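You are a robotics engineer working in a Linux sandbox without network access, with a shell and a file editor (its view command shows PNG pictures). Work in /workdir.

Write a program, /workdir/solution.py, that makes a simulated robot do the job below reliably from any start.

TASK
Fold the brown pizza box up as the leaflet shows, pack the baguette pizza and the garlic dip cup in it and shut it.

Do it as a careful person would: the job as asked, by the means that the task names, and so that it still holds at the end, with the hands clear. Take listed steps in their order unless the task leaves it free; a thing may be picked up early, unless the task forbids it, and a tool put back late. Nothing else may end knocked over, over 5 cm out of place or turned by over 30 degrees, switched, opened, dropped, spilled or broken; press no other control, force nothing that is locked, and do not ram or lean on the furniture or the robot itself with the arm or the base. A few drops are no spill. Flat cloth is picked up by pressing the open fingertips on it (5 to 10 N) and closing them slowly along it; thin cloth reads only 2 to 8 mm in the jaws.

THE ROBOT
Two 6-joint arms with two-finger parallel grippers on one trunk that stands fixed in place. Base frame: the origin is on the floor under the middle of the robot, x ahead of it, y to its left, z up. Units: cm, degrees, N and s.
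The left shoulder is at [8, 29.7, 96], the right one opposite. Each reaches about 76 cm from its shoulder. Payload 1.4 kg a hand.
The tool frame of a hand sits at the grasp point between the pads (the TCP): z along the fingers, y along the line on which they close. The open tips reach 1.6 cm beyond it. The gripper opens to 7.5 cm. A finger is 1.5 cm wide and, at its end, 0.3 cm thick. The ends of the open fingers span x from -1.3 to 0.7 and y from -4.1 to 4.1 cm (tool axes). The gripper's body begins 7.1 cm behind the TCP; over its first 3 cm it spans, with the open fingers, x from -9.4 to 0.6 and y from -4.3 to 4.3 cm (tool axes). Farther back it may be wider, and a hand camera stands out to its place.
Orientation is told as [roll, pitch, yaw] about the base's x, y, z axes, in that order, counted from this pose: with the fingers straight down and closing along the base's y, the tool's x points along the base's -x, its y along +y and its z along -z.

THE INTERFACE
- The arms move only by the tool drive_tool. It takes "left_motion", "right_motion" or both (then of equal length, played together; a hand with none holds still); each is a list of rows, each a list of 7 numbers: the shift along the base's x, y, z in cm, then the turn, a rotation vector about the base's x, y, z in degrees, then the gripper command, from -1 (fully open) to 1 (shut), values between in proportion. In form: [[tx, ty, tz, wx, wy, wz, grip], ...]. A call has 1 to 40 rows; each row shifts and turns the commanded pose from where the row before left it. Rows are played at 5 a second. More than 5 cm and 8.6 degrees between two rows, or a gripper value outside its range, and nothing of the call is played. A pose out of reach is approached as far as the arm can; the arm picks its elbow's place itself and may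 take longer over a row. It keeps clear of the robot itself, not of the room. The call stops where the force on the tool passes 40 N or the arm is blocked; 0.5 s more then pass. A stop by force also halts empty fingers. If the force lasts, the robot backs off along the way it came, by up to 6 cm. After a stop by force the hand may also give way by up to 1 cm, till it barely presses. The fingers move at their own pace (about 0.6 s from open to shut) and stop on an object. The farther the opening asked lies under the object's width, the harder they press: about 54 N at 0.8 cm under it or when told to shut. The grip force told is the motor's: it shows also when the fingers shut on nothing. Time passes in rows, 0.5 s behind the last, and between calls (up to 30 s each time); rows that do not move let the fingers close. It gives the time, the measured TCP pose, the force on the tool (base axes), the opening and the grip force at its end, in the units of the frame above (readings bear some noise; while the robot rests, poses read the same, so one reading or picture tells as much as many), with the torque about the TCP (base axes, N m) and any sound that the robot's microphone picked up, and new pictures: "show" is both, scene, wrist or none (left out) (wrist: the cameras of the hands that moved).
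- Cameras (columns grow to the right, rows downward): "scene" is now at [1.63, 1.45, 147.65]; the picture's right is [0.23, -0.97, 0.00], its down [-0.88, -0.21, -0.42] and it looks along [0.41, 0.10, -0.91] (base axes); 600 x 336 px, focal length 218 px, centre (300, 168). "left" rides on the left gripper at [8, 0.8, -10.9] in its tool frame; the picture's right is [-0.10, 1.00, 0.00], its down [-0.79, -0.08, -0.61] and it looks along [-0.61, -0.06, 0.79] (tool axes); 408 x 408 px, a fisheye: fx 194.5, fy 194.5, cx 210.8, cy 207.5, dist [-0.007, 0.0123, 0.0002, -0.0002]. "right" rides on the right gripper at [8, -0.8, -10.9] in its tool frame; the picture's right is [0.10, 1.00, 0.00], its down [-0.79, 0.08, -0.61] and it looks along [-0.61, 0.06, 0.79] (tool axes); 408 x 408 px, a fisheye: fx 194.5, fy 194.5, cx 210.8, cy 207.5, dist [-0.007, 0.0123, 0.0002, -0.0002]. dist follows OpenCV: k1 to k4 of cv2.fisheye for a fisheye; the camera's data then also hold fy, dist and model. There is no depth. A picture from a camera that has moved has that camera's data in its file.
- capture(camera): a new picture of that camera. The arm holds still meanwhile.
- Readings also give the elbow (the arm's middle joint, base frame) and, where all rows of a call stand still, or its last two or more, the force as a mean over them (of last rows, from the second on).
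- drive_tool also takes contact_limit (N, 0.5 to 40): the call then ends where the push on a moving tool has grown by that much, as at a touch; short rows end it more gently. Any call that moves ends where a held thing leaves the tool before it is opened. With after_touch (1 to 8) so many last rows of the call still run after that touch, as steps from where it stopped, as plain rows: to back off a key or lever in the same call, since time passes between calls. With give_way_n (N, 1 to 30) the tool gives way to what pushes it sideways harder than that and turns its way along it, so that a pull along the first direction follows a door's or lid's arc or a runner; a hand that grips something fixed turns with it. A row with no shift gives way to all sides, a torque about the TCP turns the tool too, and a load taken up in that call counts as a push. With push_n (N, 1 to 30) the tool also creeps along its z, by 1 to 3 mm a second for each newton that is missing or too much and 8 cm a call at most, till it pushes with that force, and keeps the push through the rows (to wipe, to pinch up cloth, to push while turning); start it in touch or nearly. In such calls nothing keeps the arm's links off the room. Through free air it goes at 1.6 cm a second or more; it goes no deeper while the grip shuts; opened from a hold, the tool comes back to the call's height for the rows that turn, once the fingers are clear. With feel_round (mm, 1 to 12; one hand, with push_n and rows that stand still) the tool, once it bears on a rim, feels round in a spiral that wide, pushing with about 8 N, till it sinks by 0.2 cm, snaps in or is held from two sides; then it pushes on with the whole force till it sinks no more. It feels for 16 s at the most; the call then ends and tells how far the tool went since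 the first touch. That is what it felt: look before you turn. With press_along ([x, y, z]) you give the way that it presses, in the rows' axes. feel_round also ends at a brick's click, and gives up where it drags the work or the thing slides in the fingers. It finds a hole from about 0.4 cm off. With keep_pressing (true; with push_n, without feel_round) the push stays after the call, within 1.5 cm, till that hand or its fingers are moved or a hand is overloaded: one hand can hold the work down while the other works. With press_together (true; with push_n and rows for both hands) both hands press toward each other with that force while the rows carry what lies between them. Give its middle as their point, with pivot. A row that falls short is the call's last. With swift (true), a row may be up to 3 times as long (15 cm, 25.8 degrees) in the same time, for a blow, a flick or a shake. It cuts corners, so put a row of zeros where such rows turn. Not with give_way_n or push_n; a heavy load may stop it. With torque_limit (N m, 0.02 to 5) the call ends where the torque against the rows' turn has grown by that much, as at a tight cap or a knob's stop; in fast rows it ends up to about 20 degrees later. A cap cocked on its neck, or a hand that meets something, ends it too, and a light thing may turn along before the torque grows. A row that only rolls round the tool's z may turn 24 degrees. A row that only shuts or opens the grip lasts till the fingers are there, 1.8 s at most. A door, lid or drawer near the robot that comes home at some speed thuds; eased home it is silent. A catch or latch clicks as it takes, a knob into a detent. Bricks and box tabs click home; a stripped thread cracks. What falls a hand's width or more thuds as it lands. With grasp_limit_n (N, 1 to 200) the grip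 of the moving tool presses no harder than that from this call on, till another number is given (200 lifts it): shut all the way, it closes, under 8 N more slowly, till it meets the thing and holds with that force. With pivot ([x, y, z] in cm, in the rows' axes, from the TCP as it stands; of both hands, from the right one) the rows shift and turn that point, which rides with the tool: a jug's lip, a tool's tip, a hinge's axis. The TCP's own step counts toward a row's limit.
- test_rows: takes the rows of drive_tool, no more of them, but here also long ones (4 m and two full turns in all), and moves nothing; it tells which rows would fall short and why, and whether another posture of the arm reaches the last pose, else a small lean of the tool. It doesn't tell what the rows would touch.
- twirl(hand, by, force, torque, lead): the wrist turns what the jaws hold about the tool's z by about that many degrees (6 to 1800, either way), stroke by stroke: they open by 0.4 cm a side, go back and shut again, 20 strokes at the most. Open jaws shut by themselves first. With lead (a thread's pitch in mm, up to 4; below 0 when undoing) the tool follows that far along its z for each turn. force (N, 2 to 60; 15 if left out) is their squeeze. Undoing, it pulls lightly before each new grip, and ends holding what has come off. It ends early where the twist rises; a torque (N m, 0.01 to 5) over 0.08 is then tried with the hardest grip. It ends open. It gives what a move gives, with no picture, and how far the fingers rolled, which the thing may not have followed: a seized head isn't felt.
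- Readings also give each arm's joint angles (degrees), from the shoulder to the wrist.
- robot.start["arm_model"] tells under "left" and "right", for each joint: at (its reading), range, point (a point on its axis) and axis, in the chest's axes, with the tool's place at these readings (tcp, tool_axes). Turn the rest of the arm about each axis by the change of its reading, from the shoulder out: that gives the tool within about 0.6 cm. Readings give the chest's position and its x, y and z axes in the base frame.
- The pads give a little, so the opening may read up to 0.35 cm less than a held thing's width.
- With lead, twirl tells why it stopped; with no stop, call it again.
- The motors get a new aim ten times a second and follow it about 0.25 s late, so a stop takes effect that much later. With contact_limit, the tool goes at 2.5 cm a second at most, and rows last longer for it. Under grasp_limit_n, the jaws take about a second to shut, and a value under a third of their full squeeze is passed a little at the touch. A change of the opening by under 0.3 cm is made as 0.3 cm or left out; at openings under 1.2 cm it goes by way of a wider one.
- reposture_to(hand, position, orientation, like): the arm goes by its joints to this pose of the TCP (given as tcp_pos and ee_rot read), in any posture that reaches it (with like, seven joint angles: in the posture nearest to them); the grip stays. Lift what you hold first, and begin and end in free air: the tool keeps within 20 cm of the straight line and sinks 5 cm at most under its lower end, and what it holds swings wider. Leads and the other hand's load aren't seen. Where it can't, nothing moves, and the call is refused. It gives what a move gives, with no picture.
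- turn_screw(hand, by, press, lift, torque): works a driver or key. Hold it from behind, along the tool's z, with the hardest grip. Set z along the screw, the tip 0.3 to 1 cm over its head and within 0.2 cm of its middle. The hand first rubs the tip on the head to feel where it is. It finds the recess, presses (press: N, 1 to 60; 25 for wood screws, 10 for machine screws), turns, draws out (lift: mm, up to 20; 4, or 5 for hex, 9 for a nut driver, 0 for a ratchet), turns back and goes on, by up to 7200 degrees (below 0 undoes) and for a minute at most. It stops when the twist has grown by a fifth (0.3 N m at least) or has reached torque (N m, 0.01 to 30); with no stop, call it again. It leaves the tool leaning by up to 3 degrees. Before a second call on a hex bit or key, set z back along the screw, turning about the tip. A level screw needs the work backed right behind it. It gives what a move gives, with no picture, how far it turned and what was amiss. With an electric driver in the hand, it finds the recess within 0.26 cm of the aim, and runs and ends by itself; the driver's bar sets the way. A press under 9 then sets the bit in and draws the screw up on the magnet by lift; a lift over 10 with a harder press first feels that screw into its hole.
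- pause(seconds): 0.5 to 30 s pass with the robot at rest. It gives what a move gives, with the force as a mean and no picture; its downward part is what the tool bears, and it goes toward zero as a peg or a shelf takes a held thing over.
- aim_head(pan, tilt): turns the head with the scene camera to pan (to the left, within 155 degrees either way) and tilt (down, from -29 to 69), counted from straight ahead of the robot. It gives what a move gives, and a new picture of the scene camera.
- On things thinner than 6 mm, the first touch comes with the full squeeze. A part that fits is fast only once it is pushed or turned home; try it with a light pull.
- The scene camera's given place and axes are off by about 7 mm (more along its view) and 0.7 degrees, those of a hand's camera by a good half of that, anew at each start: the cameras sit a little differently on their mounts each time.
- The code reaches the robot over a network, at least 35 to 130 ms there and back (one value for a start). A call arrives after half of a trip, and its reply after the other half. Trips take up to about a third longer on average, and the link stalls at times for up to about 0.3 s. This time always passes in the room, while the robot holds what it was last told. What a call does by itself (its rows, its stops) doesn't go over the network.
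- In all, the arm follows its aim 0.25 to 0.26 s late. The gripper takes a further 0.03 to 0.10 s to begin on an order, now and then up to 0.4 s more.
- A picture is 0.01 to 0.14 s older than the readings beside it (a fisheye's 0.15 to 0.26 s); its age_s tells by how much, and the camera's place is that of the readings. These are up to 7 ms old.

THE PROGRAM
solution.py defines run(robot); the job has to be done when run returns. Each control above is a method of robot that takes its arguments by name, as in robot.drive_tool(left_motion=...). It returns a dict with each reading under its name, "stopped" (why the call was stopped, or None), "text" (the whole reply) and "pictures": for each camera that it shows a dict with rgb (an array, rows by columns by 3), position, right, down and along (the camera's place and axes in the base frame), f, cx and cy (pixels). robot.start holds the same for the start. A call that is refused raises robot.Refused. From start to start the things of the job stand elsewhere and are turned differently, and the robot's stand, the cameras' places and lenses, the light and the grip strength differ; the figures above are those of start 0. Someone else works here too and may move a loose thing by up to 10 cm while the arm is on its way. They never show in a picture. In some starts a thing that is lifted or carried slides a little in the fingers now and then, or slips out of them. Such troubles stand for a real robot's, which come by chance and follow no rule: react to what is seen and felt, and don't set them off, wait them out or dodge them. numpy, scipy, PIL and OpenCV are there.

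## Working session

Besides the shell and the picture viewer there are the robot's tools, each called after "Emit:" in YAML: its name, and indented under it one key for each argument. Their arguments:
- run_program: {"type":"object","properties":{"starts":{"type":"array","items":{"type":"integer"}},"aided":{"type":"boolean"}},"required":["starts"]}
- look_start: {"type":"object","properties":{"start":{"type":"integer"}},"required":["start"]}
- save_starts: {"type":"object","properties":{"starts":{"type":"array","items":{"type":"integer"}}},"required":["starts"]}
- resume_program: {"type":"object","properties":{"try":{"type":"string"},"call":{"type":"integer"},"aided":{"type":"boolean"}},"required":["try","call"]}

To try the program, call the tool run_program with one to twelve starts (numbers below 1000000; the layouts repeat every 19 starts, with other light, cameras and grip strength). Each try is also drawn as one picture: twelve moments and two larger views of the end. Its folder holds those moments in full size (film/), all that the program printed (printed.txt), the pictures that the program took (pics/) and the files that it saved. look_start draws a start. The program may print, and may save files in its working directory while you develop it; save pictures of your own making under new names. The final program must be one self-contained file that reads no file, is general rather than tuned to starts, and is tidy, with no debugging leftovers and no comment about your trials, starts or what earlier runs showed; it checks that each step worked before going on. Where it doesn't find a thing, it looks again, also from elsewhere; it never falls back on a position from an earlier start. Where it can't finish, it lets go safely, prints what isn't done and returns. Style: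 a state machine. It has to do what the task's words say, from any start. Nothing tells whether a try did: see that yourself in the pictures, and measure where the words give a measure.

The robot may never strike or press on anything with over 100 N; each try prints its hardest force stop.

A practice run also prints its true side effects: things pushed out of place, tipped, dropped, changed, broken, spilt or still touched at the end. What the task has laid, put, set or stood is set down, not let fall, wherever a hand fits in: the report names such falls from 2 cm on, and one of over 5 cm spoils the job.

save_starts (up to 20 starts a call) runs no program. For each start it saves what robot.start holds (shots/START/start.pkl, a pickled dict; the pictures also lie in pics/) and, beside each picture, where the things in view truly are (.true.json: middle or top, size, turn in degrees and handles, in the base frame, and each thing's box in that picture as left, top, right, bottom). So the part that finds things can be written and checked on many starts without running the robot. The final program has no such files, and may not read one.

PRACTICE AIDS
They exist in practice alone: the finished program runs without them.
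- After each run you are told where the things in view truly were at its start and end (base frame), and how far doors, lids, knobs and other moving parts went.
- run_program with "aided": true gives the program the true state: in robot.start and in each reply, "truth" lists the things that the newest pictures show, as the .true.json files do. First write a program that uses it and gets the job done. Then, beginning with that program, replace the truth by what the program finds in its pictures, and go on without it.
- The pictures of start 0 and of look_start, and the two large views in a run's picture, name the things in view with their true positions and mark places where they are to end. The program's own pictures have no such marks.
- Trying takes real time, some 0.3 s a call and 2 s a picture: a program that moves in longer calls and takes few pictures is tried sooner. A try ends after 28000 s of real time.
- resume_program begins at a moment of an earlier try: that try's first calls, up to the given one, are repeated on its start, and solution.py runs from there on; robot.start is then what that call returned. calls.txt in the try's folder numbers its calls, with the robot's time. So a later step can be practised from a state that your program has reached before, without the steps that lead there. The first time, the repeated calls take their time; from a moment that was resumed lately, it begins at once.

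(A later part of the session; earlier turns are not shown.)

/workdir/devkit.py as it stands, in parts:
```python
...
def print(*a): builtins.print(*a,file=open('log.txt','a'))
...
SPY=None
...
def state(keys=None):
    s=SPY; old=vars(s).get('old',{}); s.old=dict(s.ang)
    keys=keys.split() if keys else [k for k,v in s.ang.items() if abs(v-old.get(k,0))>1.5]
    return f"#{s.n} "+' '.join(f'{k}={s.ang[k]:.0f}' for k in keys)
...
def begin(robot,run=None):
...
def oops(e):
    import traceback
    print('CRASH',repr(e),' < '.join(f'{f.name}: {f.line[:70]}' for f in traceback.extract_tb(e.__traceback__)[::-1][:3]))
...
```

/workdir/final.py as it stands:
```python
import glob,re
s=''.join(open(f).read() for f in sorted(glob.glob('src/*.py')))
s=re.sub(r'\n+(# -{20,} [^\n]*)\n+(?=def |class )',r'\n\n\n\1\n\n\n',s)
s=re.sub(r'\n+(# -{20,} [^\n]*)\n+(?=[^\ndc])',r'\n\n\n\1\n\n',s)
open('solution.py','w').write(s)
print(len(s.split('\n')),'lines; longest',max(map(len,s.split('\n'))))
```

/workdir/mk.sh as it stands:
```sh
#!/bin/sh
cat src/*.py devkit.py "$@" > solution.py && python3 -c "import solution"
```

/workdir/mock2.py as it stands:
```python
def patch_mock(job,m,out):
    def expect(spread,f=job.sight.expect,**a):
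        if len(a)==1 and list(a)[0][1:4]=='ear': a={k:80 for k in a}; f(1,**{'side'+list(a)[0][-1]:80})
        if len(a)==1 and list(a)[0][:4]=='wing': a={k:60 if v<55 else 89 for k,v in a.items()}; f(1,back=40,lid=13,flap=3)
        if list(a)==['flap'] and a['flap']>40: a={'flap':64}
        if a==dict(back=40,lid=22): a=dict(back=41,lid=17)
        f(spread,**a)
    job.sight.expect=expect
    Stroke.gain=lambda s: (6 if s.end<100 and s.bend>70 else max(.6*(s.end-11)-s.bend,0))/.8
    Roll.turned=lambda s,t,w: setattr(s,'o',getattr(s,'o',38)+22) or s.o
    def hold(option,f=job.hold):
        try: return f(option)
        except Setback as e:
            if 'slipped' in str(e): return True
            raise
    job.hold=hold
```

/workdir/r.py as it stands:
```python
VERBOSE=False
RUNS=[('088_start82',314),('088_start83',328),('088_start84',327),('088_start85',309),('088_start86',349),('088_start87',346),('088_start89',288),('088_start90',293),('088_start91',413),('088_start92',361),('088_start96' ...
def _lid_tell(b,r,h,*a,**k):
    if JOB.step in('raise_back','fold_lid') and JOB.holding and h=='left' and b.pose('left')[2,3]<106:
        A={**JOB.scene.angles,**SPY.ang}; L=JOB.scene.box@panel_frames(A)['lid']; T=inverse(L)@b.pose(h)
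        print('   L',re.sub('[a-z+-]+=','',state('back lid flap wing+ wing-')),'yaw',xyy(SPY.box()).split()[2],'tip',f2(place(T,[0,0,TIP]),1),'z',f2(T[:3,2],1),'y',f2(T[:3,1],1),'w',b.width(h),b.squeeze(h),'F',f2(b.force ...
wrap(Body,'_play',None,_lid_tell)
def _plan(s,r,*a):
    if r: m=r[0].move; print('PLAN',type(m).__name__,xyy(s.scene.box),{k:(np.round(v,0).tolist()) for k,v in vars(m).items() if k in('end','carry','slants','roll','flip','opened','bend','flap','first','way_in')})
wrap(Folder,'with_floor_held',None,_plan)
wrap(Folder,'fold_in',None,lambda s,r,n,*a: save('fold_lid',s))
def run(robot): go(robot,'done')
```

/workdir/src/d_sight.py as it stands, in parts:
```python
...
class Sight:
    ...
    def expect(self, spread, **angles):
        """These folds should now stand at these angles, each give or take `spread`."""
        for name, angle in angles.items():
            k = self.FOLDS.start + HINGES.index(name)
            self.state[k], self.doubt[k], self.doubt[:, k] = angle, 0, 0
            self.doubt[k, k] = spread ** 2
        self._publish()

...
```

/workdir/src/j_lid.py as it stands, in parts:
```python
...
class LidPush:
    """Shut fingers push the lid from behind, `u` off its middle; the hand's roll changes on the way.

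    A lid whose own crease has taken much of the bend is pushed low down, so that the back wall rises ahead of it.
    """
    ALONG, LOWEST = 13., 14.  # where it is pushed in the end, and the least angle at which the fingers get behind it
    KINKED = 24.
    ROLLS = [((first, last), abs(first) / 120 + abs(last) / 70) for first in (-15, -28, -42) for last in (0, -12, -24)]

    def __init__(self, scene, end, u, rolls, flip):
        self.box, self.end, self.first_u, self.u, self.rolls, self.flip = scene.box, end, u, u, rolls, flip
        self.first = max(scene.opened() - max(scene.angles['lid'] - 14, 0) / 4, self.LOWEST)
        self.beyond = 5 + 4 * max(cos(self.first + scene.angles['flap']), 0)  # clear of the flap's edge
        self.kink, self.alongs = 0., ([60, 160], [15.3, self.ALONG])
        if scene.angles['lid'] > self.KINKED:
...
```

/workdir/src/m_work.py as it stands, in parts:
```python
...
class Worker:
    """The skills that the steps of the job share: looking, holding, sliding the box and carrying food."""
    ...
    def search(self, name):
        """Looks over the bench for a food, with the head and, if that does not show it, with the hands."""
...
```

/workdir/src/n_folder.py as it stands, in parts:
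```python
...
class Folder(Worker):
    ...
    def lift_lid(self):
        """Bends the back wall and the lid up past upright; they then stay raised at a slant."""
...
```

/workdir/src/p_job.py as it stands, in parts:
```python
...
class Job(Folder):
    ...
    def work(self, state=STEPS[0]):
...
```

```bash
cd /workdir && cut -c1-130 $(ls -d runs/*_start153 | tail -1)/log.txt | tail -75
```

```text
  #627 see l ok -0.0 0.2 -0.2 0.5 flap=73/65~1 inner=93/98~0 top=86/81~0
  #630 see r ok -0.0 0.2 -0.2 0.6 flap=72/65~1 inner=93/98~0 top=86/81~0
   S r #631 23 30 65 box 41.5 5.8 -8.0 front -8.3 26.9 11.8 rear 28.8 15.3 sq 0.1 F -0 -1 -0 | hold -7.9 -8.3 6.1 F -0 -1 1
   S r #632 23 30 65 box 41.5 5.9 -8.0 front -8.2 26.8 11.8 rear 28.7 15.3 sq 0.1 F 0 -1 0 | hold -7.9 -8.4 5.2 F 1 -0 11
   S l #633 23 30 65 box 41.5 5.9 -8.0 front 3.2 28.4 16.1 rear 28.4 16.1 sq 7.3 F 1 1 0 | hold -7.9 -8.4 5.2 F -1 -0 13
  #634 see l ok -0.1 0.1 -0.2 0.5 flap=71/65~1 inner=93/98~0 top=86/81~0
  reseat -7.7 -8.8 4.7 bears -7.9 -8.8 4.8
  #635 box moved 3.3 -8.3 -44.0
   S l #635 67 62 65 box 44.8 -2.4 -52.0 front -2.7 6.3 11.3 rear 6.3 11.3 sq 7.4 F 1 2 3 | hold -8.5 -9.0 5.2 F -0 -1 13
   fit 13 0.04 1.4 3.7
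CONFIRM scene 0.55 False
   fit 6 0.04 1.4 5.1
CONFIRM left 0.55 False
   fit 14 0.06 0.7 0.6
CONFIRM right 0.55 False
   S l #639 26 28 65 box 44.8 -2.4 -52.0 front -20.0 19.0 18.8 rear 19.0 18.8 sq 7.9 F -0 -0 -1 | hold -8.5 -9.0 5.2 F -2 -0 13
   S r #640 26 28 65 box 44.8 -2.4 -52.0 front -20.0 19.0 18.8 rear 19.0 18.8 sq 7.6 F -1 -1 0 | hold -8.3 -9.0 11.0 F 1 1 -3
   S l #641 26 28 65 box 44.8 -2.4 -52.0 front -54.7 15.5 28.8 rear 15.5 28.8 sq 7.3 F 0 -0 1 | hold -8.4 -9.0 11.0 F -0 0 -0
   S r #642 26 28 65 box 44.8 -2.4 -52.0 front -54.7 15.5 28.7 rear 15.5 28.7 sq 7.4 F -0 1 0 | hold 24.3 -46.6 28.4 F 0 1 0
  #644 find True -0.0 0.2 -0.2 0.2 flap=71/65
  #646 see l ok -0.0 0.2 -0.2 0.5 flap=69/65~1 inner=93/98~0 top=86/81~0
SLIDE 44.8 -2.2 -51.5 -> 44.0 5.0 -6.0
  slide from 44.8 -2.2 -51.5 ('left', '-3 4', '1.0 0.0 0.0', '0.0 0.0 -1.0')
  #652 box moved 0.9 0.7 5.0
  #653 box moved -0.6 2.1 6.0
  #654 box moved -0.7 2.4 5.0
  #655 box moved -1.3 1.6 2.0
  slide from 43.1 4.5 -33.6 ('left', '0 4', '1.0 0.0 0.0', '0.0 0.0 -1.0')
  #660 see l ok 0.1 0.1 -0.2 0.4 flap=69/65~2 inner=93/98~0 top=86/81~0
  #663 box moved 1.4 -0.2 5.0
  #664 box moved -0.1 0.8 5.0
  #665 box moved -0.8 0.9 1.0
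  slide from 43.7 6.0 -22.7 ('left', '0 4', '1.0 0.0 0.0', '0.0 0.0 -1.0')
  #673 box moved 1.4 -0.6 7.0
  #674 box moved -0.9 0.6 1.0
  slide from 44.2 5.9 -14.3 ('left', '0 4', '0.9 -0.5 0.0', '0.0 0.0 -1.0')
  #682 box moved 1.4 -0.9 4.0
  #683 box moved -1.0 1.0 0.0
  slid 44.6 5.9 -10.2
   S r #689 25 25 65 box 44.5 6.0 -11.0 front 3.1 1.7 6.6 rear 4.5 6.7 sq 0.1 F 1 0 1 | hold -7.5 -8.6 5.9 F -2 -1 1
   S r #690 25 25 65 box 44.4 5.9 -10.0 front 3.2 1.8 6.6 rear 4.7 6.7 sq 0.1 F 0 0 -0 | hold -7.6 -8.3 5.0 F -3 -2 16
   S l #691 25 25 65 box 44.4 5.9 -10.0 front -5.3 29.5 14.6 rear 29.5 14.6 sq 17.3 F 0 1 1 | hold -7.6 -8.3 5.0 F -1 -1 14
  #692 see l ok 0.3 0.0 -0.3 -0.1 flap=69/65~1
  reseat -7.7 -8.8 4.7 bears -7.9 -8.6 5.0
   S l #693 91 70 65 box 44.4 5.9 -11.0 front 3.2 -2.5 8.8 rear -2.5 8.8 sq 18.0 F -2 1 0 | hold -7.4 -8.4 4.9 F -2 -2 14
   fit 237 1.01 0.1 0.6
CONFIRM scene 0.55 True
   S l #695 91 69 65 box 44.4 5.9 -11.0 front 3.7 -9.3 9.2 rear -2.1 9.0 sq 0.7 F -1 2 0 | hold -7.4 -8.4 4.9 F -3 -1 15
   S l #696 85 79 96 box 44.4 6.1 -10.0 front 3.7 -8.0 7.3 rear -3.1 8.3 sq 1.4 F -1 -2 1 | hold -7.5 -8.4 5.0 F -2 -2 14
   S l #697 86 86 103 box 44.4 6.1 -10.0 front 3.7 -8.0 4.8 rear -3.6 6.4 sq 1.2 F 0 -3 2 | hold -7.5 -8.4 5.0 F -1 -1 13
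  #698 box moved 0.0 1.2 2.0
   S r #698 86 86 89 box 44.4 7.3 -8.0 front 3.7 -8.6 4.9 rear -4.2 6.6 sq 0.0 F 1 -1 1 | hold -8.0 -9.8 10.5 F -1 0 -1
  #699 box moved -0.1 -1.7 -2.0
   S l #700 89 93 87 box 44.3 5.6 -10.0 front 3.5 -9.3 5.2 rear -2.8 4.1 sq 0.1 F 2 0 8 | hold -7.8 -8.4 10.5 F 0 0 -1
   S l #701 88 94 86 box 44.3 5.6 -10.0 front 3.7 -9.4 6.8 rear -2.9 5.7 sq 0.1 F 1 -1 -1 | hold -7.8 -8.4 10.5 F 0 0 -0
   S l #702 88 94 86 box 44.3 5.6 -10.0 front -5.5 18.7 9.9 rear 19.9 8.5 sq 0.0 F 2 1 -1 | hold -7.8 -8.3 10.5 F 0 0 -0
   S l #703 88 94 86 box 44.3 5.6 -10.0 front -28.4 40.0 28.4 rear 40.0 28.4 sq 0.0 F 1 1 1 | hold -7.8 -8.3 10.5 F -0 -1 -1
   S r #704 88 94 86 box 44.3 5.6 -10.0 front -28.4 40.0 28.4 rear 40.0 28.4 sq 0.0 F 1 0 -1 | hold -11.1 -58.6 28.5 F -0 -0 -1
  #706 find True 0.1 0.3 -0.3 0.4 flap=70/86 lid=88/94 bear+=87/91 bear-=95/91
  #708 see r ok 0.1 0.2 -0.3 0.6 flap=69/86~1 lid=90/94~1 bear+=87/91~2 bear-=95/91~2
   fit 317 1.01 0.1 0.0
CONFIRM scene 0.86 True
The box is folded, packed and shut.
END #710 flap=86 inner=95 front=89 top=84 lid=94 side+=90 wing-=88 wing+=88 side-=90 bear+=91 back=88 bear-=91 fear-=90 fear+=91
```

```bash
cd /workdir && sed -i 's/    KINKED = 24\./    KINKED = 21./' src/j_lid.py && cat > x1.py <<'E'
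Worker.spot_food=lambda s,shot: None
def run(robot):
    job,_=begin(robot,('117_start153',624)); job.scene.food.pop('baguette',None); job.step='raise_back'
    try:
        job.sight.expect(1,back=22,lid=31); job.lift_lid(); print('LIFTED',state('back lid flap'))
        job.work('shut')
    except Exception as e: oops(e)
    print('END',state(' '.join(SPY.ang)))
E
./mk.sh r.py x1.py
```

```text
(no output)
```

Emit:
resume_program:
  try: "117_start153"
  call: 624
  aided: true

```text
start 153: the program ran to its end; ended at 2008 s after 132 calls; force stops 0; side effects: baguette pizza on the floor; picture: runs/121_start153/film.png
truly, at the start (base frame, cm): brown pizza box middle [48.4, 15.7, 74.1], turned -8.0 degrees; baguette pizza middle [40.6, -15.4, 75.3], turned 47.0 degrees; brown pizza box inside top [48.5, 15.9, 74.3], turned -8.0 degrees; garlic dip cup middle [66.9, -14.8, 75.4], turned 3.0 degrees; brown pizza box left lid wing middle [41.6, 40.2, 74.1], turned to 0.0 degrees (shut 90.0, open 0.0); brown pizza box lid flap middle [53.2, 49.1, 74.1], turned to 0.0 degrees (shut 90.0, open 0.0); brown pizza box lid middle [51.7, 38.4, 74.1], turned to 0.0 degrees (shut 90.0, open 0.0); brown pizza box left back ear middle [39.0, 28.8, 74.1], turned to 0.0 degrees (shut 90.0, open 0.0); brown pizza box back wall middle [50.1, 27.3, 74.1], turned to -0.0 degrees (shut 90.0, open 0.0); brown pizza box right lid wing middle [61.9, 37.2, 74.1], turned to 0.0 degrees (shut 90.0, open 0.0); folded green t-shirt middle [54.1, 85.8, 76.9], turned -89.0 degrees; folded green t-shirt middle [54.8, 86.1, 74.9], turned -91.0 degrees; brown pizza box left side middle [37.3, 17.3, 74.1], turned to 0.0 degrees (shut 90.0, open 0.0)
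truly, at the end (base frame, cm): brown pizza box middle [34.8, 15.1, 74.1], turned 14.0 degrees; baguette pizza middle [33.6, -48.4, 1.3], turned 11.0 degrees; brown pizza box inside top [34.7, 15.3, 74.3], turned 14.0 degrees; garlic dip cup middle [66.9, -14.8, 75.4], turned 3.0 degrees; brown pizza box lid flap middle [33.5, 20.4, 96.1], turned to 26.1 degrees (shut 90.0, open 0.0); brown pizza box lid middle [32.5, 24.2, 86.2], turned to 54.7 degrees (shut 90.0, open 0.0); brown pizza box left lid wing middle [24.5, 20.5, 86.0], turned to 87.5 degrees (shut 90.0, open 0.0); brown pizza box right lid wing middle [41.3, 24.7, 86.0], turned to 87.2 degrees (shut 90.0, open 0.0); brown pizza box back wall middle [32.2, 25.6, 75.9], turned to 53.0 degrees (shut 90.0, open 0.0); brown pizza box left back ear middle [26.1, 22.5, 76.3], turned to 88.1 degrees (shut 90.0, open 0.0); brown pizza box right back ear middle [39.0, 25.8, 76.3], turned to 87.3 degrees (shut 90.0, open 0.0)
truly, parts that move: brown pizza box left lid wing turns from 90 (shut) to 0 (open) degrees: 0 at the start, 0 to 89 on the way, 87.5 at the end; brown pizza box lid flap turns from 90 (shut) to 0 (open) degrees: 0 at the start, 0 to 80.4 on the way, 26.1 at the end; brown pizza box lid turns from 90 (shut) to 0 (open) degrees: 0 at the start, 0 to 88.1 on the way, 54.7 at the end; brown pizza box left back ear turns from 90 (shut) to 0 (open) degrees: 0 at the start, 0 to 94.4 on the way, 88.1 at the end; brown pizza box back wall turns from 90 (shut) to 0 (open) degrees: -0 at the start, -0 to 90.6 on the way, 53 at the end; brown pizza box right lid wing turns from 90 (shut) to 0 (open) degrees: 0 at the start, 0 to 88.3 on the way, 87.2 at the end; brown pizza box left side turns from 90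 (shut) to 0 (open) degrees: 0 at the start, 0 to 88.9 on the way, 88.9 at the end; brown pizza box wall top turns from 90 (shut) to 0 (open) degrees: 80.6 at the start, 80.6 to 83.2 on the way, 83.2 at the end
```

```bash
cd /workdir && cut -c1-130 $(ls -d runs/*_start153 | tail -1)/log.txt | tail -45; python3 final.py; python3 unused.py solution.py; ./M done 2>&1 | tail -22 | cut -c1-150
```

```text
   S l #713 53 55 26 box 34.8 15.1 14.0 front -2.9 36.6 28.1 rear 36.6 28.1 sq 4.7 F 1 -0 -1 | hold -6.6 -11.2 11.0 F 0 0 0
   S r #714 53 55 26 box 34.8 15.1 14.0 front -2.9 36.6 28.1 rear 36.6 28.1 sq 5.0 F 0 -1 1 | hold -27.2 -60.4 28.3 F 1 -0 0
  #716 find True 0.1 -0.1 -0.2 -1.6 flap=63/26 bear-=93/88
  #718 see l ok 0.0 -0.0 -0.2 -0.9 flap=62/26~3 bear-=93/88~2
SLIDE 34.8 15.1 13.1 -> 39.0 15.0 2.0
  slide from 34.8 15.1 13.1 None
  slide from 34.8 15.1 13.1 None
shut: cannot slide the box
  #722 find True 0.1 -0.0 -0.2 -1.2 flap=63/26 bear-=93/88
  #724 see l ok 0.0 0.0 -0.2 -0.9 flap=58/26~2 bear-=93/88~2
SLIDE 34.8 15.1 13.1 -> 39.0 15.0 2.0
  slide from 34.8 15.1 13.1 None
  slide from 34.8 15.1 13.1 None
shut: cannot slide the box
  #728 find True 0.1 -0.0 -0.2 -1.2 flap=64/26 bear-=93/88
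  #730 see l ok 0.1 -0.0 -0.2 -0.9 flap=63/26~3 bear-=93/88~3
SLIDE 34.9 15.1 13.1 -> 39.0 15.0 2.0
  slide from 34.9 15.1 13.1 None
  slide from 34.9 15.1 13.1 None
shut: cannot slide the box
  #734 find True 0.1 -0.0 -0.2 -1.1 flap=64/26 bear-=92/88
  #736 see l ok 0.1 -0.0 -0.2 -0.9 flap=63/26~3 bear-=92/88~3
SLIDE 34.9 15.1 13.1 -> 39.0 15.0 2.0
  slide from 34.9 15.1 13.1 None
  slide from 34.9 15.1 13.1 None
shut: cannot slide the box
  #740 find True 0.1 -0.0 -0.2 -1.1 flap=64/26 bear-=92/88
  #742 see l ok 0.1 -0.0 -0.2 -1.0 flap=62/26~3 bear-=92/88~3
SLIDE 34.9 15.1 13.0 -> 39.0 15.0 2.0
  slide from 34.9 15.1 13.0 None
  slide from 34.9 15.1 13.0 None
shut: cannot slide the box
  #746 find True 0.1 -0.0 -0.1 -1.0 flap=64/26 bear-=92/88
SLIDE 34.9 15.1 13.1 -> 39.0 15.0 2.0
  slide from 34.9 15.1 13.1 None
  slide from 34.9 15.1 13.1 None
shut: cannot slide the box
  #752 find True 0.1 -0.0 -0.1 -1.2 flap=64/26 bear-=92/88
  #754 see l ok 0.1 -0.0 -0.1 -0.9 flap=60/26~3 bear-=92/88~3
SLIDE 34.9 15.1 13.1 -> 39.0 15.0 2.0
  slide from 34.9 15.1 13.1 None
  slide from 34.9 15.1 13.1 None
shut: cannot slide the box
Not done: shut
END #756 flap=26 inner=96 front=89 top=83 lid=55 side+=89 wing-=88 wing+=87 side-=89 bear+=87 back=53 bear-=88 fear-=90 fear+=90
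2843 lines; longest 120
unused def run 2841
80 2 1  the arms | SHOULDER = {'left': 
322 2 1  the box and the bench | CARD = .3
477 2 2  pictures | def blur(image, sigm
868 2 2  finding the food, the table's edges and the clutter | class TopView:
994 2 2  moving about | class Setback(Except
1186 2 2  holding and sliding the box | def tip_goal(R, tip,
1263 2 1  creasing a flap that lies on the table | Flap = namedtuple('F
1378 2 2  the ears | def free_axes(toward
1444 2 2  the front wall | class Roll:
1548 2 1  the lid | LID_LENGTH = 18.13
1790 2 2  carrying the food | def grasps(name):
1844 2 2  sharing out the table | class Layout:
1961 2 2  working by sight | def slanted(azimuth,
2322 2 1  the steps of the folding | ROLLS = (0, -15, 15,
2693 2 1  the job | # The box's x, y and
  File "/workdir/mock.py", line 56, in trial
    st=getattr(job,st)()
  File "<string>", line 2822, in shut
  File "<string>", line 2652, in shut_lid
  File "<string>", line 2652, in <genexpr>
  File "<string>", line 841, in confirms
  File "<string>", line 810, in _fit
  File "<string>", line 746, in _refine
AttributeError: 'str' object has no attribute 'view'
Traceback (most recent call last):
  File "/workdir/mock.py", line 70, in <module>
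    for k in sys.argv[2:]: trial(int(k),sys.argv[1])
                           ~~~~~^^^^^^^^^^^^^^^^^^^^
  File "/workdir/mock.py", line 56, in trial
    st=getattr(job,st)()
  File "<string>", line 2822, in shut
  File "<string>", line 2652, in shut_lid
  File "<string>", line 2652, in <genexpr>
  File "<string>", line 841, in confirms
  File "<string>", line 810, in _fit
  File "<string>", line 746, in _refine
AttributeError: 'str' object has no attribute 'view'
```

```bash
cd /workdir && grep -v " see \|   S r" runs/121_start153/log.txt | cut -c1-135 | head -70; grep -n "observe\|reconsider\|shoot" mock.py mock2.py fuzz2.py
```

```text
PLAN LidPush 41.4 6.0 -7.9 {'end': 130, 'flip': 1, 'first': 49.0}
   L #630 23 30 65 88 89 yaw -8.0 tip 0.1 33.2 -5.4 z 0.4 -0.9 0.3 y 0.0 -0.3 -1.0 w 0.0 7.8 F 0 -0 -1
   L #633 81 58 65 88 89 yaw -8.0 tip -0.1 21.5 0.2 z -0.0 -0.1 1.0 y -0.0 -1.0 -0.1 w 0.0 7.6 F -0 1 0
   L #634 39 32 65 88 89 yaw -8.0 tip -0.2 26.4 -9.4 z 0.4 -0.8 0.5 y 0.0 -0.6 -0.8 w 0.0 7.8 F -1 -1 0
LIFTED #637 back=39 lid=32 flap=65
   S l #646 39 32 65 box 41.4 5.8 -8.0 front -6.1 20.6 9.6 rear 20.6 9.6 sq 10.4 F 0 0 -0 | hold -7.9 -8.3 5.2 F 1 -1 12
  reseat -7.7 -8.8 4.7 bears -7.8 -8.8 4.8
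   S l #648 91 74 65 box 41.5 5.7 -8.0 front 2.6 -2.3 8.1 rear -2.3 8.1 sq 10.5 F 1 1 -0 | hold -8.0 -8.2 5.2 F -0 -2 12
   S l #650 86 80 58 box 41.5 5.8 -8.0 front 3.2 -10.0 8.7 rear -2.5 8.3 sq 0.1 F -0 1 -1 | hold -8.0 -8.3 5.2 F 1 -1 13
   S l #651 86 81 77 box 41.3 6.0 -6.0 front 3.7 -8.5 7.2 rear -3.7 8.1 sq 1.2 F -3 0 2 | hold -8.0 -8.2 5.2 F -0 -1 12
   S l #652 86 82 80 box 41.3 6.1 -6.0 front 3.9 -8.9 6.3 rear -4.2 7.9 sq 0.9 F -2 -1 6 | hold -8.0 -8.3 5.1 F 0 -1 11
  #653 box moved 0.1 0.4 0.0
  #654 box moved 0.1 1.3 0.0
   S l #655 91 88 8 box 41.5 7.7 -6.0 front 3.7 -11.2 6.2 rear -4.8 5.2 sq 0.0 F 0 1 13 | hold -8.1 -9.8 10.9 F 0 0 -1
   S l #656 90 87 27 box 41.7 7.4 -6.0 front 3.6 -11.4 6.7 rear -4.9 5.7 sq 0.0 F 2 -1 0 | hold -8.3 -9.5 11.0 F 1 0 -1
  #657 box moved -1.0 0.9 0.0
   S l #657 84 73 33 box 40.7 8.3 -6.0 front -4.2 16.2 9.4 rear 17.4 8.1 sq 0.2 F 1 2 -1 | hold -7.2 -10.3 10.9 F 0 1 -1
   S l #658 84 73 33 box 40.7 8.3 -6.0 front -4.0 16.7 8.7 rear 16.7 8.7 sq 7.6 F 0 0 0 | hold -7.2 -10.3 10.9 F 0 0 0
   S l #659 50 52 33 box 40.7 8.3 -6.0 front -21.7 39.5 27.9 rear 39.5 27.9 sq 7.6 F 0 0 -0 | hold -7.2 -10.3 11.0 F -0 0 1
  #662 find True 0.0 -0.0 -0.2 0.1 flap=67/33 bear-=94/89
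   S l #670 50 52 33 box 40.7 8.3 -6.0 front -5.6 17.4 10.6 rear 17.4 10.6 sq 0.1 F 1 0 0 | hold -8.1 -8.5 5.1 F -1 -1 13
  reseat -7.7 -8.8 4.7 bears -8.0 -8.9 4.8
   S l #672 86 78 33 box 40.8 8.2 -7.0 front 2.7 -2.5 8.2 rear -2.5 8.2 sq 0.4 F -1 1 1 | hold -8.0 -8.6 5.1 F -1 -1 14
   S l #674 85 79 33 box 40.8 8.2 -7.0 front 3.6 -10.0 8.9 rear -2.6 8.5 sq 0.0 F -1 1 0 | hold -8.0 -8.6 5.1 F -2 -0 14
  #675 box moved -1.4 1.4 10.0
   S l #675 86 83 53 box 39.4 9.6 3.0 front 3.7 -9.6 6.8 rear -4.6 7.8 sq 0.4 F 2 -2 1 | hold -8.0 -8.5 5.1 F -1 -1 12
   S l #676 86 84 53 box 39.3 9.7 3.0 front 4.1 -9.9 6.2 rear -5.4 7.9 sq 0.1 F -2 0 7 | hold -7.9 -8.6 5.1 F -1 -0 12
  #677 box moved -0.1 1.1 2.0
   S l #679 91 88 7 box 39.1 10.5 4.0 front 3.4 -12.3 6.1 rear -6.0 5.2 sq 0.0 F -0 1 14 | hold -7.5 -9.3 11.0 F -0 -0 -0
  #680 box moved 0.4 -0.4 0.0
   S l #680 90 87 26 box 39.5 10.1 4.0 front 3.2 -12.3 6.9 rear -6.0 5.8 sq 0.3 F 0 -1 -2 | hold -7.8 -8.8 11.0 F -0 1 -0
  #681 box moved -1.3 1.5 0.0
   S l #681 84 74 31 box 38.2 11.6 4.0 front 0.4 16.2 8.2 rear 17.1 7.2 sq 0.1 F -1 -1 -1 | hold -6.6 -10.4 11.0 F -1 0 1
   S l #682 84 74 32 box 38.2 11.6 4.0 front 0.6 16.4 8.4 rear 16.4 8.4 sq 13.4 F -1 1 0 | hold -6.6 -10.4 11.0 F 0 0 -0
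   S l #683 84 73 32 box 38.2 11.6 4.0 front -12.3 39.6 28.2 rear 39.6 28.2 sq 13.5 F 0 -0 1 | hold -6.6 -10.4 11.0 F -0 0 -0
  #686 find True 0.1 0.1 -0.2 -0.4 flap=68/32 bear-=94/89
SLIDE 38.3 11.7 4.7 -> 40.0 11.0 6.0
  slide from 38.3 11.7 4.7 None
  slide from 38.3 11.7 4.7 None
shut: cannot slide the box
  #692 find True 0.1 0.1 -0.2 -0.2 flap=70/32 bear-=93/89
   S l #700 50 52 32 box 38.2 11.6 5.0 front -5.4 17.6 10.5 rear 17.6 10.5 sq 0.1 F 1 0 0 | hold -7.8 -8.3 5.1 F -0 -2 12
  reseat -7.7 -8.8 4.7 bears -7.9 -8.8 4.8
   S l #702 86 77 32 box 38.3 11.6 4.0 front 2.9 -2.4 8.5 rear -2.4 8.5 sq 0.2 F -2 -0 0 | hold -7.8 -8.5 5.1 F -1 -1 13
   S l #704 85 78 32 box 38.3 11.6 4.0 front 3.5 -10.1 9.2 rear -2.6 8.7 sq 0.0 F -2 1 -0 | hold -7.8 -8.5 5.1 F 0 -0 12
  #705 box moved -0.9 0.7 6.0
   S l #705 86 81 56 box 37.4 12.3 10.0 front 3.7 -9.4 7.3 rear -4.5 8.2 sq 1.1 F 1 -2 2 | hold -7.8 -8.5 5.1 F 0 1 12
   S l #706 86 82 56 box 37.3 12.3 10.0 front 3.9 -9.5 7.0 rear -4.9 8.6 sq 0.0 F -1 -2 10 | hold -7.7 -8.5 5.1 F -0 -0 13
  #707 box moved -0.5 1.7 1.0
  #708 box moved 0.0 -0.4 0.0
   S l #709 91 88 7 box 36.8 13.6 11.0 front 3.3 -12.1 6.1 rear -5.7 5.0 sq 0.1 F 1 -0 13 | hold -7.7 -9.7 11.0 F 1 0 -1
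   S l #710 90 86 26 box 37.1 13.5 11.0 front 3.2 -12.2 6.8 rear -5.7 5.7 sq 0.1 F 1 0 -0 | hold -8.0 -9.5 11.0 F 0 -0 -0
  #711 box moved -2.3 1.6 3.0
   S l #711 53 55 26 box 34.8 15.1 14.0 front -0.3 15.7 8.3 rear 17.0 6.8 sq 0.1 F -1 -2 0 | hold -6.6 -11.2 11.0 F 0 0 -0
   S l #712 53 55 26 box 34.8 15.1 14.0 front -0.6 16.2 8.5 rear 16.2 8.5 sq 5.0 F 1 1 -0 | hold -6.6 -11.2 11.0 F 0 0 -1
   S l #713 53 55 26 box 34.8 15.1 14.0 front -2.9 36.6 28.1 rear 36.6 28.1 sq 4.7 F 1 -0 -1 | hold -6.6 -11.2 11.0 F 0 0 0
  #716 find True 0.1 -0.1 -0.2 -1.6 flap=63/26 bear-=93/88
SLIDE 34.8 15.1 13.1 -> 39.0 15.0 2.0
  slide from 34.8 15.1 13.1 None
  slide from 34.8 15.1 13.1 None
shut: cannot slide the box
  #722 find True 0.1 -0.0 -0.2 -1.2 flap=63/26 bear-=93/88
SLIDE 34.8 15.1 13.1 -> 39.0 15.0 2.0
  slide from 34.8 15.1 13.1 None
  slide from 34.8 15.1 13.1 None
shut: cannot slide the box
  #728 find True 0.1 -0.0 -0.2 -1.2 flap=64/26 bear-=93/88
SLIDE 34.9 15.1 13.1 -> 39.0 15.0 2.0
  slide from 34.9 15.1 13.1 None
  slide from 34.9 15.1 13.1 None
mock.py:33:    else: sh=S.shoot('scene'); S.reconsider(sh,())
mock.py:41:    def observe(shot,**a): m.t+=.3; S.doubt=np.diag(np.minimum(np.diag(S.doubt),1)); return True
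mock.py:42:    S.observe=observe; S.shoot=lambda c: c; S.camera=lambda shot,state=None: frame(np.eye(3),[45,0,140]); job.spot_food=lambda s: None; find_food=lambda s,shot,n,foot,near=None,**k: sc.food.get(n)
```

```bash
cd /workdir && cat > t.py <<'E'
import glob,re
for d in sorted(glob.glob('runs/088_*')+glob.glob('runs/10[01]_*')+glob.glob('runs/112_*')+glob.glob('runs/1[12][901]_start153')):
    L=open(d+'/log.txt').read().split('\n')
    for i,l in enumerate(L):
        if l.startswith('  reseat'):
            S=[x for x in L[i+1:i+12] if x.startswith('   S l')][:4]; out=[]
            for x in S:
                m=re.search(r'#\d+ (\S+) (\S+) (\S+) box .* front \S+ (\S+) (\S+) rear (\S+) (\S+)',x)
                if m: out.append(f'{int(m[1])+int(m[2])} f{m[3]} {m[4]},{m[5]} r{m[7]}')
            if out: print(d[5:],' | '.join(out))
E
python3 t.py
```

```text
088_start82 159 f62 -2.9,9.3 r9.3 | 159 f62 -9.7,9.4 r9.1 | 165 f98 -7.9,7.1 r8.1 | 173 f98 -8.2,4.6 r6.2
088_start83 160 f63 -3.3,9.6 r9.6 | 161 f63 -9.9,9.5 r9.2 | 166 f97 -8.1,7.3 r8.3 | 174 f100 -8.3,4.7 r6.3
088_start84 160 f62 -3.0,9.2 r9.2 | 161 f62 -10.2,9.4 r9.0 | 166 f102 -8.5,7.0 r7.9 | 174 f109 -8.6,4.3 r5.9
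088_start85 158 f63 -2.5,10.1 r10.1 | 158 f63 -9.4,10.1 r9.8 | 163 f99 -7.5,7.9 r8.9 | 172 f99 -7.9,5.3 r7.0
088_start86 161 f61 -2.5,9.3 r9.3 | 161 f61 -9.4,9.3 r8.9 | 167 f98 -7.8,7.1 r8.0 | 173 f98 -8.1,4.9 r6.5
088_start87 161 f66 -2.4,9.2 r9.2 | 161 f66 -9.2,9.2 r9.0 | 166 f97 -7.5,7.2 r8.1 | 172 f97 -7.8,5.1 r6.7
088_start89 160 f68 -2.5,9.2 r9.2 | 160 f68 -9.3,9.0 r8.8 | 166 f100 -8.0,6.8 r7.8 | 174 f109 -7.9,4.3 r5.9
088_start90 159 f63 -3.0,9.7 r9.7 | 159 f63 -9.8,9.7 r9.4 | 164 f95 -8.3,7.5 r8.4 | 172 f100 -8.4,4.9 r6.6
088_start91 159 f61 -2.5,9.7 r9.7 | 160 f61 -9.8,9.8 r9.3 | 166 f103 -8.2,7.6 r8.4 | 169 f108 -8.1,5.9 r7.5
088_start92 161 f62 -3.2,9.3 r9.3 | 162 f62 -9.9,9.1 r8.8 | 168 f97 -8.5,6.9 r7.8 | 172 f105 -8.4,5.2 r6.8
088_start96 160 f64 -3.0,9.4 r9.4 | 161 f64 -9.7,9.3 r8.9 | 167 f104 -8.1,7.0 r8.0 | 174 f109 -8.0,4.6 r6.2
088_start97 160 f62 -3.1,9.4 r9.4 | 161 f62 -9.7,9.3 r9.0 | 166 f92 -7.8,7.1 r8.1 | 173 f92 -8.1,4.5 r6.2
100_start119 160 f65 -2.3,9.4 r9.4 | 160 f65 -9.3,9.4 r9.0 | 164 f98 -7.9,7.3 r8.2 | 173 f104 -8.2,4.9 r6.4
100_start120 160 f66 -3.2,9.0 r9.0 | 159 f65 -9.8,9.1 r8.8 | 165 f96 -8.1,7.0 r7.9 | 173 f96 -8.4,4.4 r6.1
100_start121 161 f65 -3.3,9.1 r9.1 | 161 f65 -10.0,9.0 r8.7 | 167 f91 -8.8,7.0 r7.9 | 172 f101 -8.6,4.9 r6.6
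100_start122 161 f64 -2.7,9.2 r9.2 | 162 f64 -9.6,9.1 r8.8 | 167 f99 -8.1,7.0 r8.0 | 172 f106 -8.1,4.8 r6.4
100_start123 159 f65 -2.9,9.7 r9.7 | 159 f65 -9.8,9.8 r9.5 | 164 f99 -8.2,7.5 r8.5 | 172 f104 -8.4,5.1 r6.7
100_start124 116 f66 8.2,14.3 r14.3 | 158 f66 -1.8,9.4 r9.0 | 160 f66 1.1,7.5 r8.7 | 161 f66 1.7,7.0 r9.0
100_start125 161 f65 -2.7,9.1 r9.1 | 161 f65 -9.4,9.1 r8.8 | 166 f99 -8.0,7.0 r8.0 | 172 f105 -8.0,4.9 r6.6
100_start126 159 f65 -2.5,9.5 r9.5 | 159 f65 -9.4,9.5 r9.2 | 164 f102 -7.7,7.2 r8.1 | 172 f107 -7.8,4.7 r6.3
100_start127 116 f66 8.2,14.0 r14.0 | 157 f66 -0.9,9.6 r9.2 | 160 f66 2.0,7.6 r8.9 | 160 f66 2.6,7.1 r9.1
100_start128 148 f64 -1.4,11.6 r11.6 | 151 f64 -9.0,12.1 r11.0 | 153 f64 -7.2,9.9 r10.3 | 157 f64 -7.8,8.2 r9.4
100_start128 161 f65 -1.6,9.2 r9.2 | 158 f65 -9.1,9.6 r9.2 | 159 f72 -5.3,7.2 r8.5 | 160 f84 -5.1,6.1 r8.1
100_start128 158 f65 -1.7,9.2 r9.2 | 158 f65 -8.8,9.5 r9.2 | 158 f70 -5.5,7.1 r8.4 | 160 f83 -5.2,6.1 r8.0
100_start128 157 f65 -1.6,9.4 r9.4 | 158 f65 -8.7,9.4 r9.1 | 159 f71 -5.4,7.1 r8.4 | 160 f86 -5.0,6.1 r8.1
100_start128 159 f65 -2.6,9.8 r9.8 | 159 f65 -9.4,9.4 r9.0 | 160 f77 -5.9,7.2 r8.4 | 164 f84 -6.1,5.4 r7.2
100_start128 114 f60 7.8,16.2 r16.2 | 116 f60 8.6,15.1 r13.9 | 115 f60 9.1,12.8 r10.8 | 110 f60 19.2,19.0 r19.0
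100_start130 117 f65 8.7,13.0 r13.0 | 158 f65 -1.2,9.1 r8.7 | 162 f65 0.7,7.4 r8.5 | 165 f65 0.6,6.9 r8.6
101_start124 159 f64 -2.1,9.4 r9.4 | 161 f64 -9.0,9.2 r8.9 | 166 f96 -7.6,7.2 r8.1 | 171 f101 -7.6,5.1 r6.7
101_start125 159 f64 -2.4,9.3 r9.3 | 159 f64 -9.5,9.4 r9.0 | 164 f104 -7.7,7.2 r8.2 | 172 f107 -7.9,4.8 r6.4
101_start127 161 f65 -3.1,9.5 r9.5 | 161 f65 -9.7,9.4 r9.1 | 167 f97 -8.1,7.2 r8.2 | 174 f101 -8.2,4.8 r6.4
101_start128 159 f64 -2.4,9.9 r9.9 | 159 f64 -9.2,9.8 r9.5 | 164 f100 -7.6,7.8 r8.8 | 171 f102 -7.8,5.4 r7.1
101_start129 160 f65 -2.5,9.4 r9.4 | 161 f65 -9.1,9.2 r9.0 | 167 f93 -7.9,7.2 r8.1 | 172 f99 -7.9,5.2 r6.8
101_start130 160 f66 -2.7,9.1 r9.1 | 161 f66 -9.5,8.9 r8.6 | 166 f102 -8.1,6.8 r7.8 | 173 f109 -8.1,4.4 r6.0
101_start131 159 f64 -1.9,9.2 r9.2 | 160 f64 -9.1,9.5 r8.8 | 166 f95 -7.9,7.1 r7.8 | 172 f103 -7.9,4.9 r6.3
101_start132 160 f64 -2.5,9.6 r9.6 | 161 f64 -9.0,9.5 r9.2 | 166 f95 -7.6,7.4 r8.3 | 174 f95 -8.0,4.8 r6.5
101_start133 159 f65 -2.1,9.1 r9.1 | 160 f64 -9.0,9.0 r8.6 | 166 f98 -7.4,6.7 r7.7 | 172 f102 -7.5,4.4 r6.0
101_start134 160 f65 -2.8,9.3 r9.3 | 160 f65 -9.5,9.3 r8.9 | 164 f102 -7.9,7.2 r8.2 | 172 f107 -8.0,4.9 r6.5
101_start135 161 f66 -2.9,9.2 r9.1 | 162 f66 -9.6,9.1 r8.8 | 168 f91 -8.6,7.0 r7.9 | 172 f104 -8.2,5.1 r6.7
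101_start136 161 f65 -3.0,9.3 r9.3 | 162 f64 -9.9,9.2 r8.9 | 167 f92 -8.1,7.1 r8.0 | 171 f98 -8.1,5.4 r7.1
112_start1057 160 f65 -3.0,9.2 r9.2 | 161 f65 -9.6,8.9 r8.7 | 166 f95 -7.9,6.8 r7.8 | 172 f101 -8.0,4.4 r6.2
112_start1059 159 f64 -2.4,9.5 r9.5 | 160 f64 -9.5,9.6 r9.2 | 164 f101 -8.0,7.4 r8.3 | 173 f108 -8.1,4.8 r6.4
112_start1128 161 f65 -3.5,9.4 r9.4 | 161 f65 -10.2,9.3 r9.0 | 167 f95 -8.7,7.1 r8.1 | 174 f95 -8.9,4.6 r6.2
112_start147 162 f65 -2.6,9.4 r9.4 | 162 f65 -9.5,9.3 r9.0 | 168 f93 -8.1,7.2 r8.1 | 172 f102 -8.0,5.3 r6.9
112_start24 159 f65 -2.3,9.6 r9.6 | 159 f65 -9.3,9.6 r9.2 | 164 f106 -7.4,7.4 r8.3 | 172 f112 -7.7,5.1 r6.6
112_start25 161 f65 -3.6,9.3 r9.3 | 162 f65 -10.3,9.1 r8.8 | 167 f96 -8.8,7.0 r8.0 | 173 f102 -8.8,4.8 r6.4
119_start153 53 f65 19.4,6.0 r6.0 | 76 f65 13.7,8.5 r8.5 | 107 f65 9.6,9.3 r9.3 | 134 f65 5.9,8.1 r8.1
120_start153 129 f65 6.3,11.3 r11.3 | 54 f65 19.0,18.8 r18.8 | 54 f65 15.5,28.8 r28.8
120_start153 161 f65 -2.5,8.8 r8.8 | 160 f65 -9.3,9.2 r9.0 | 164 f96 -8.0,7.3 r8.3 | 172 f103 -8.0,4.8 r6.4
121_start153 165 f65 -2.3,8.1 r8.1 | 166 f58 -10.0,8.7 r8.3 | 167 f77 -8.5,7.2 r8.1 | 168 f80 -8.9,6.3 r7.9
121_start153 164 f33 -2.5,8.2 r8.2 | 164 f33 -10.0,8.9 r8.5 | 169 f53 -9.6,6.8 r7.8 | 170 f53 -9.9,6.2 r7.9
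121_start153 163 f32 -2.4,8.5 r8.5 | 163 f32 -10.1,9.2 r8.7 | 167 f56 -9.4,7.3 r8.2 | 168 f56 -9.5,7.0 r8.6
```

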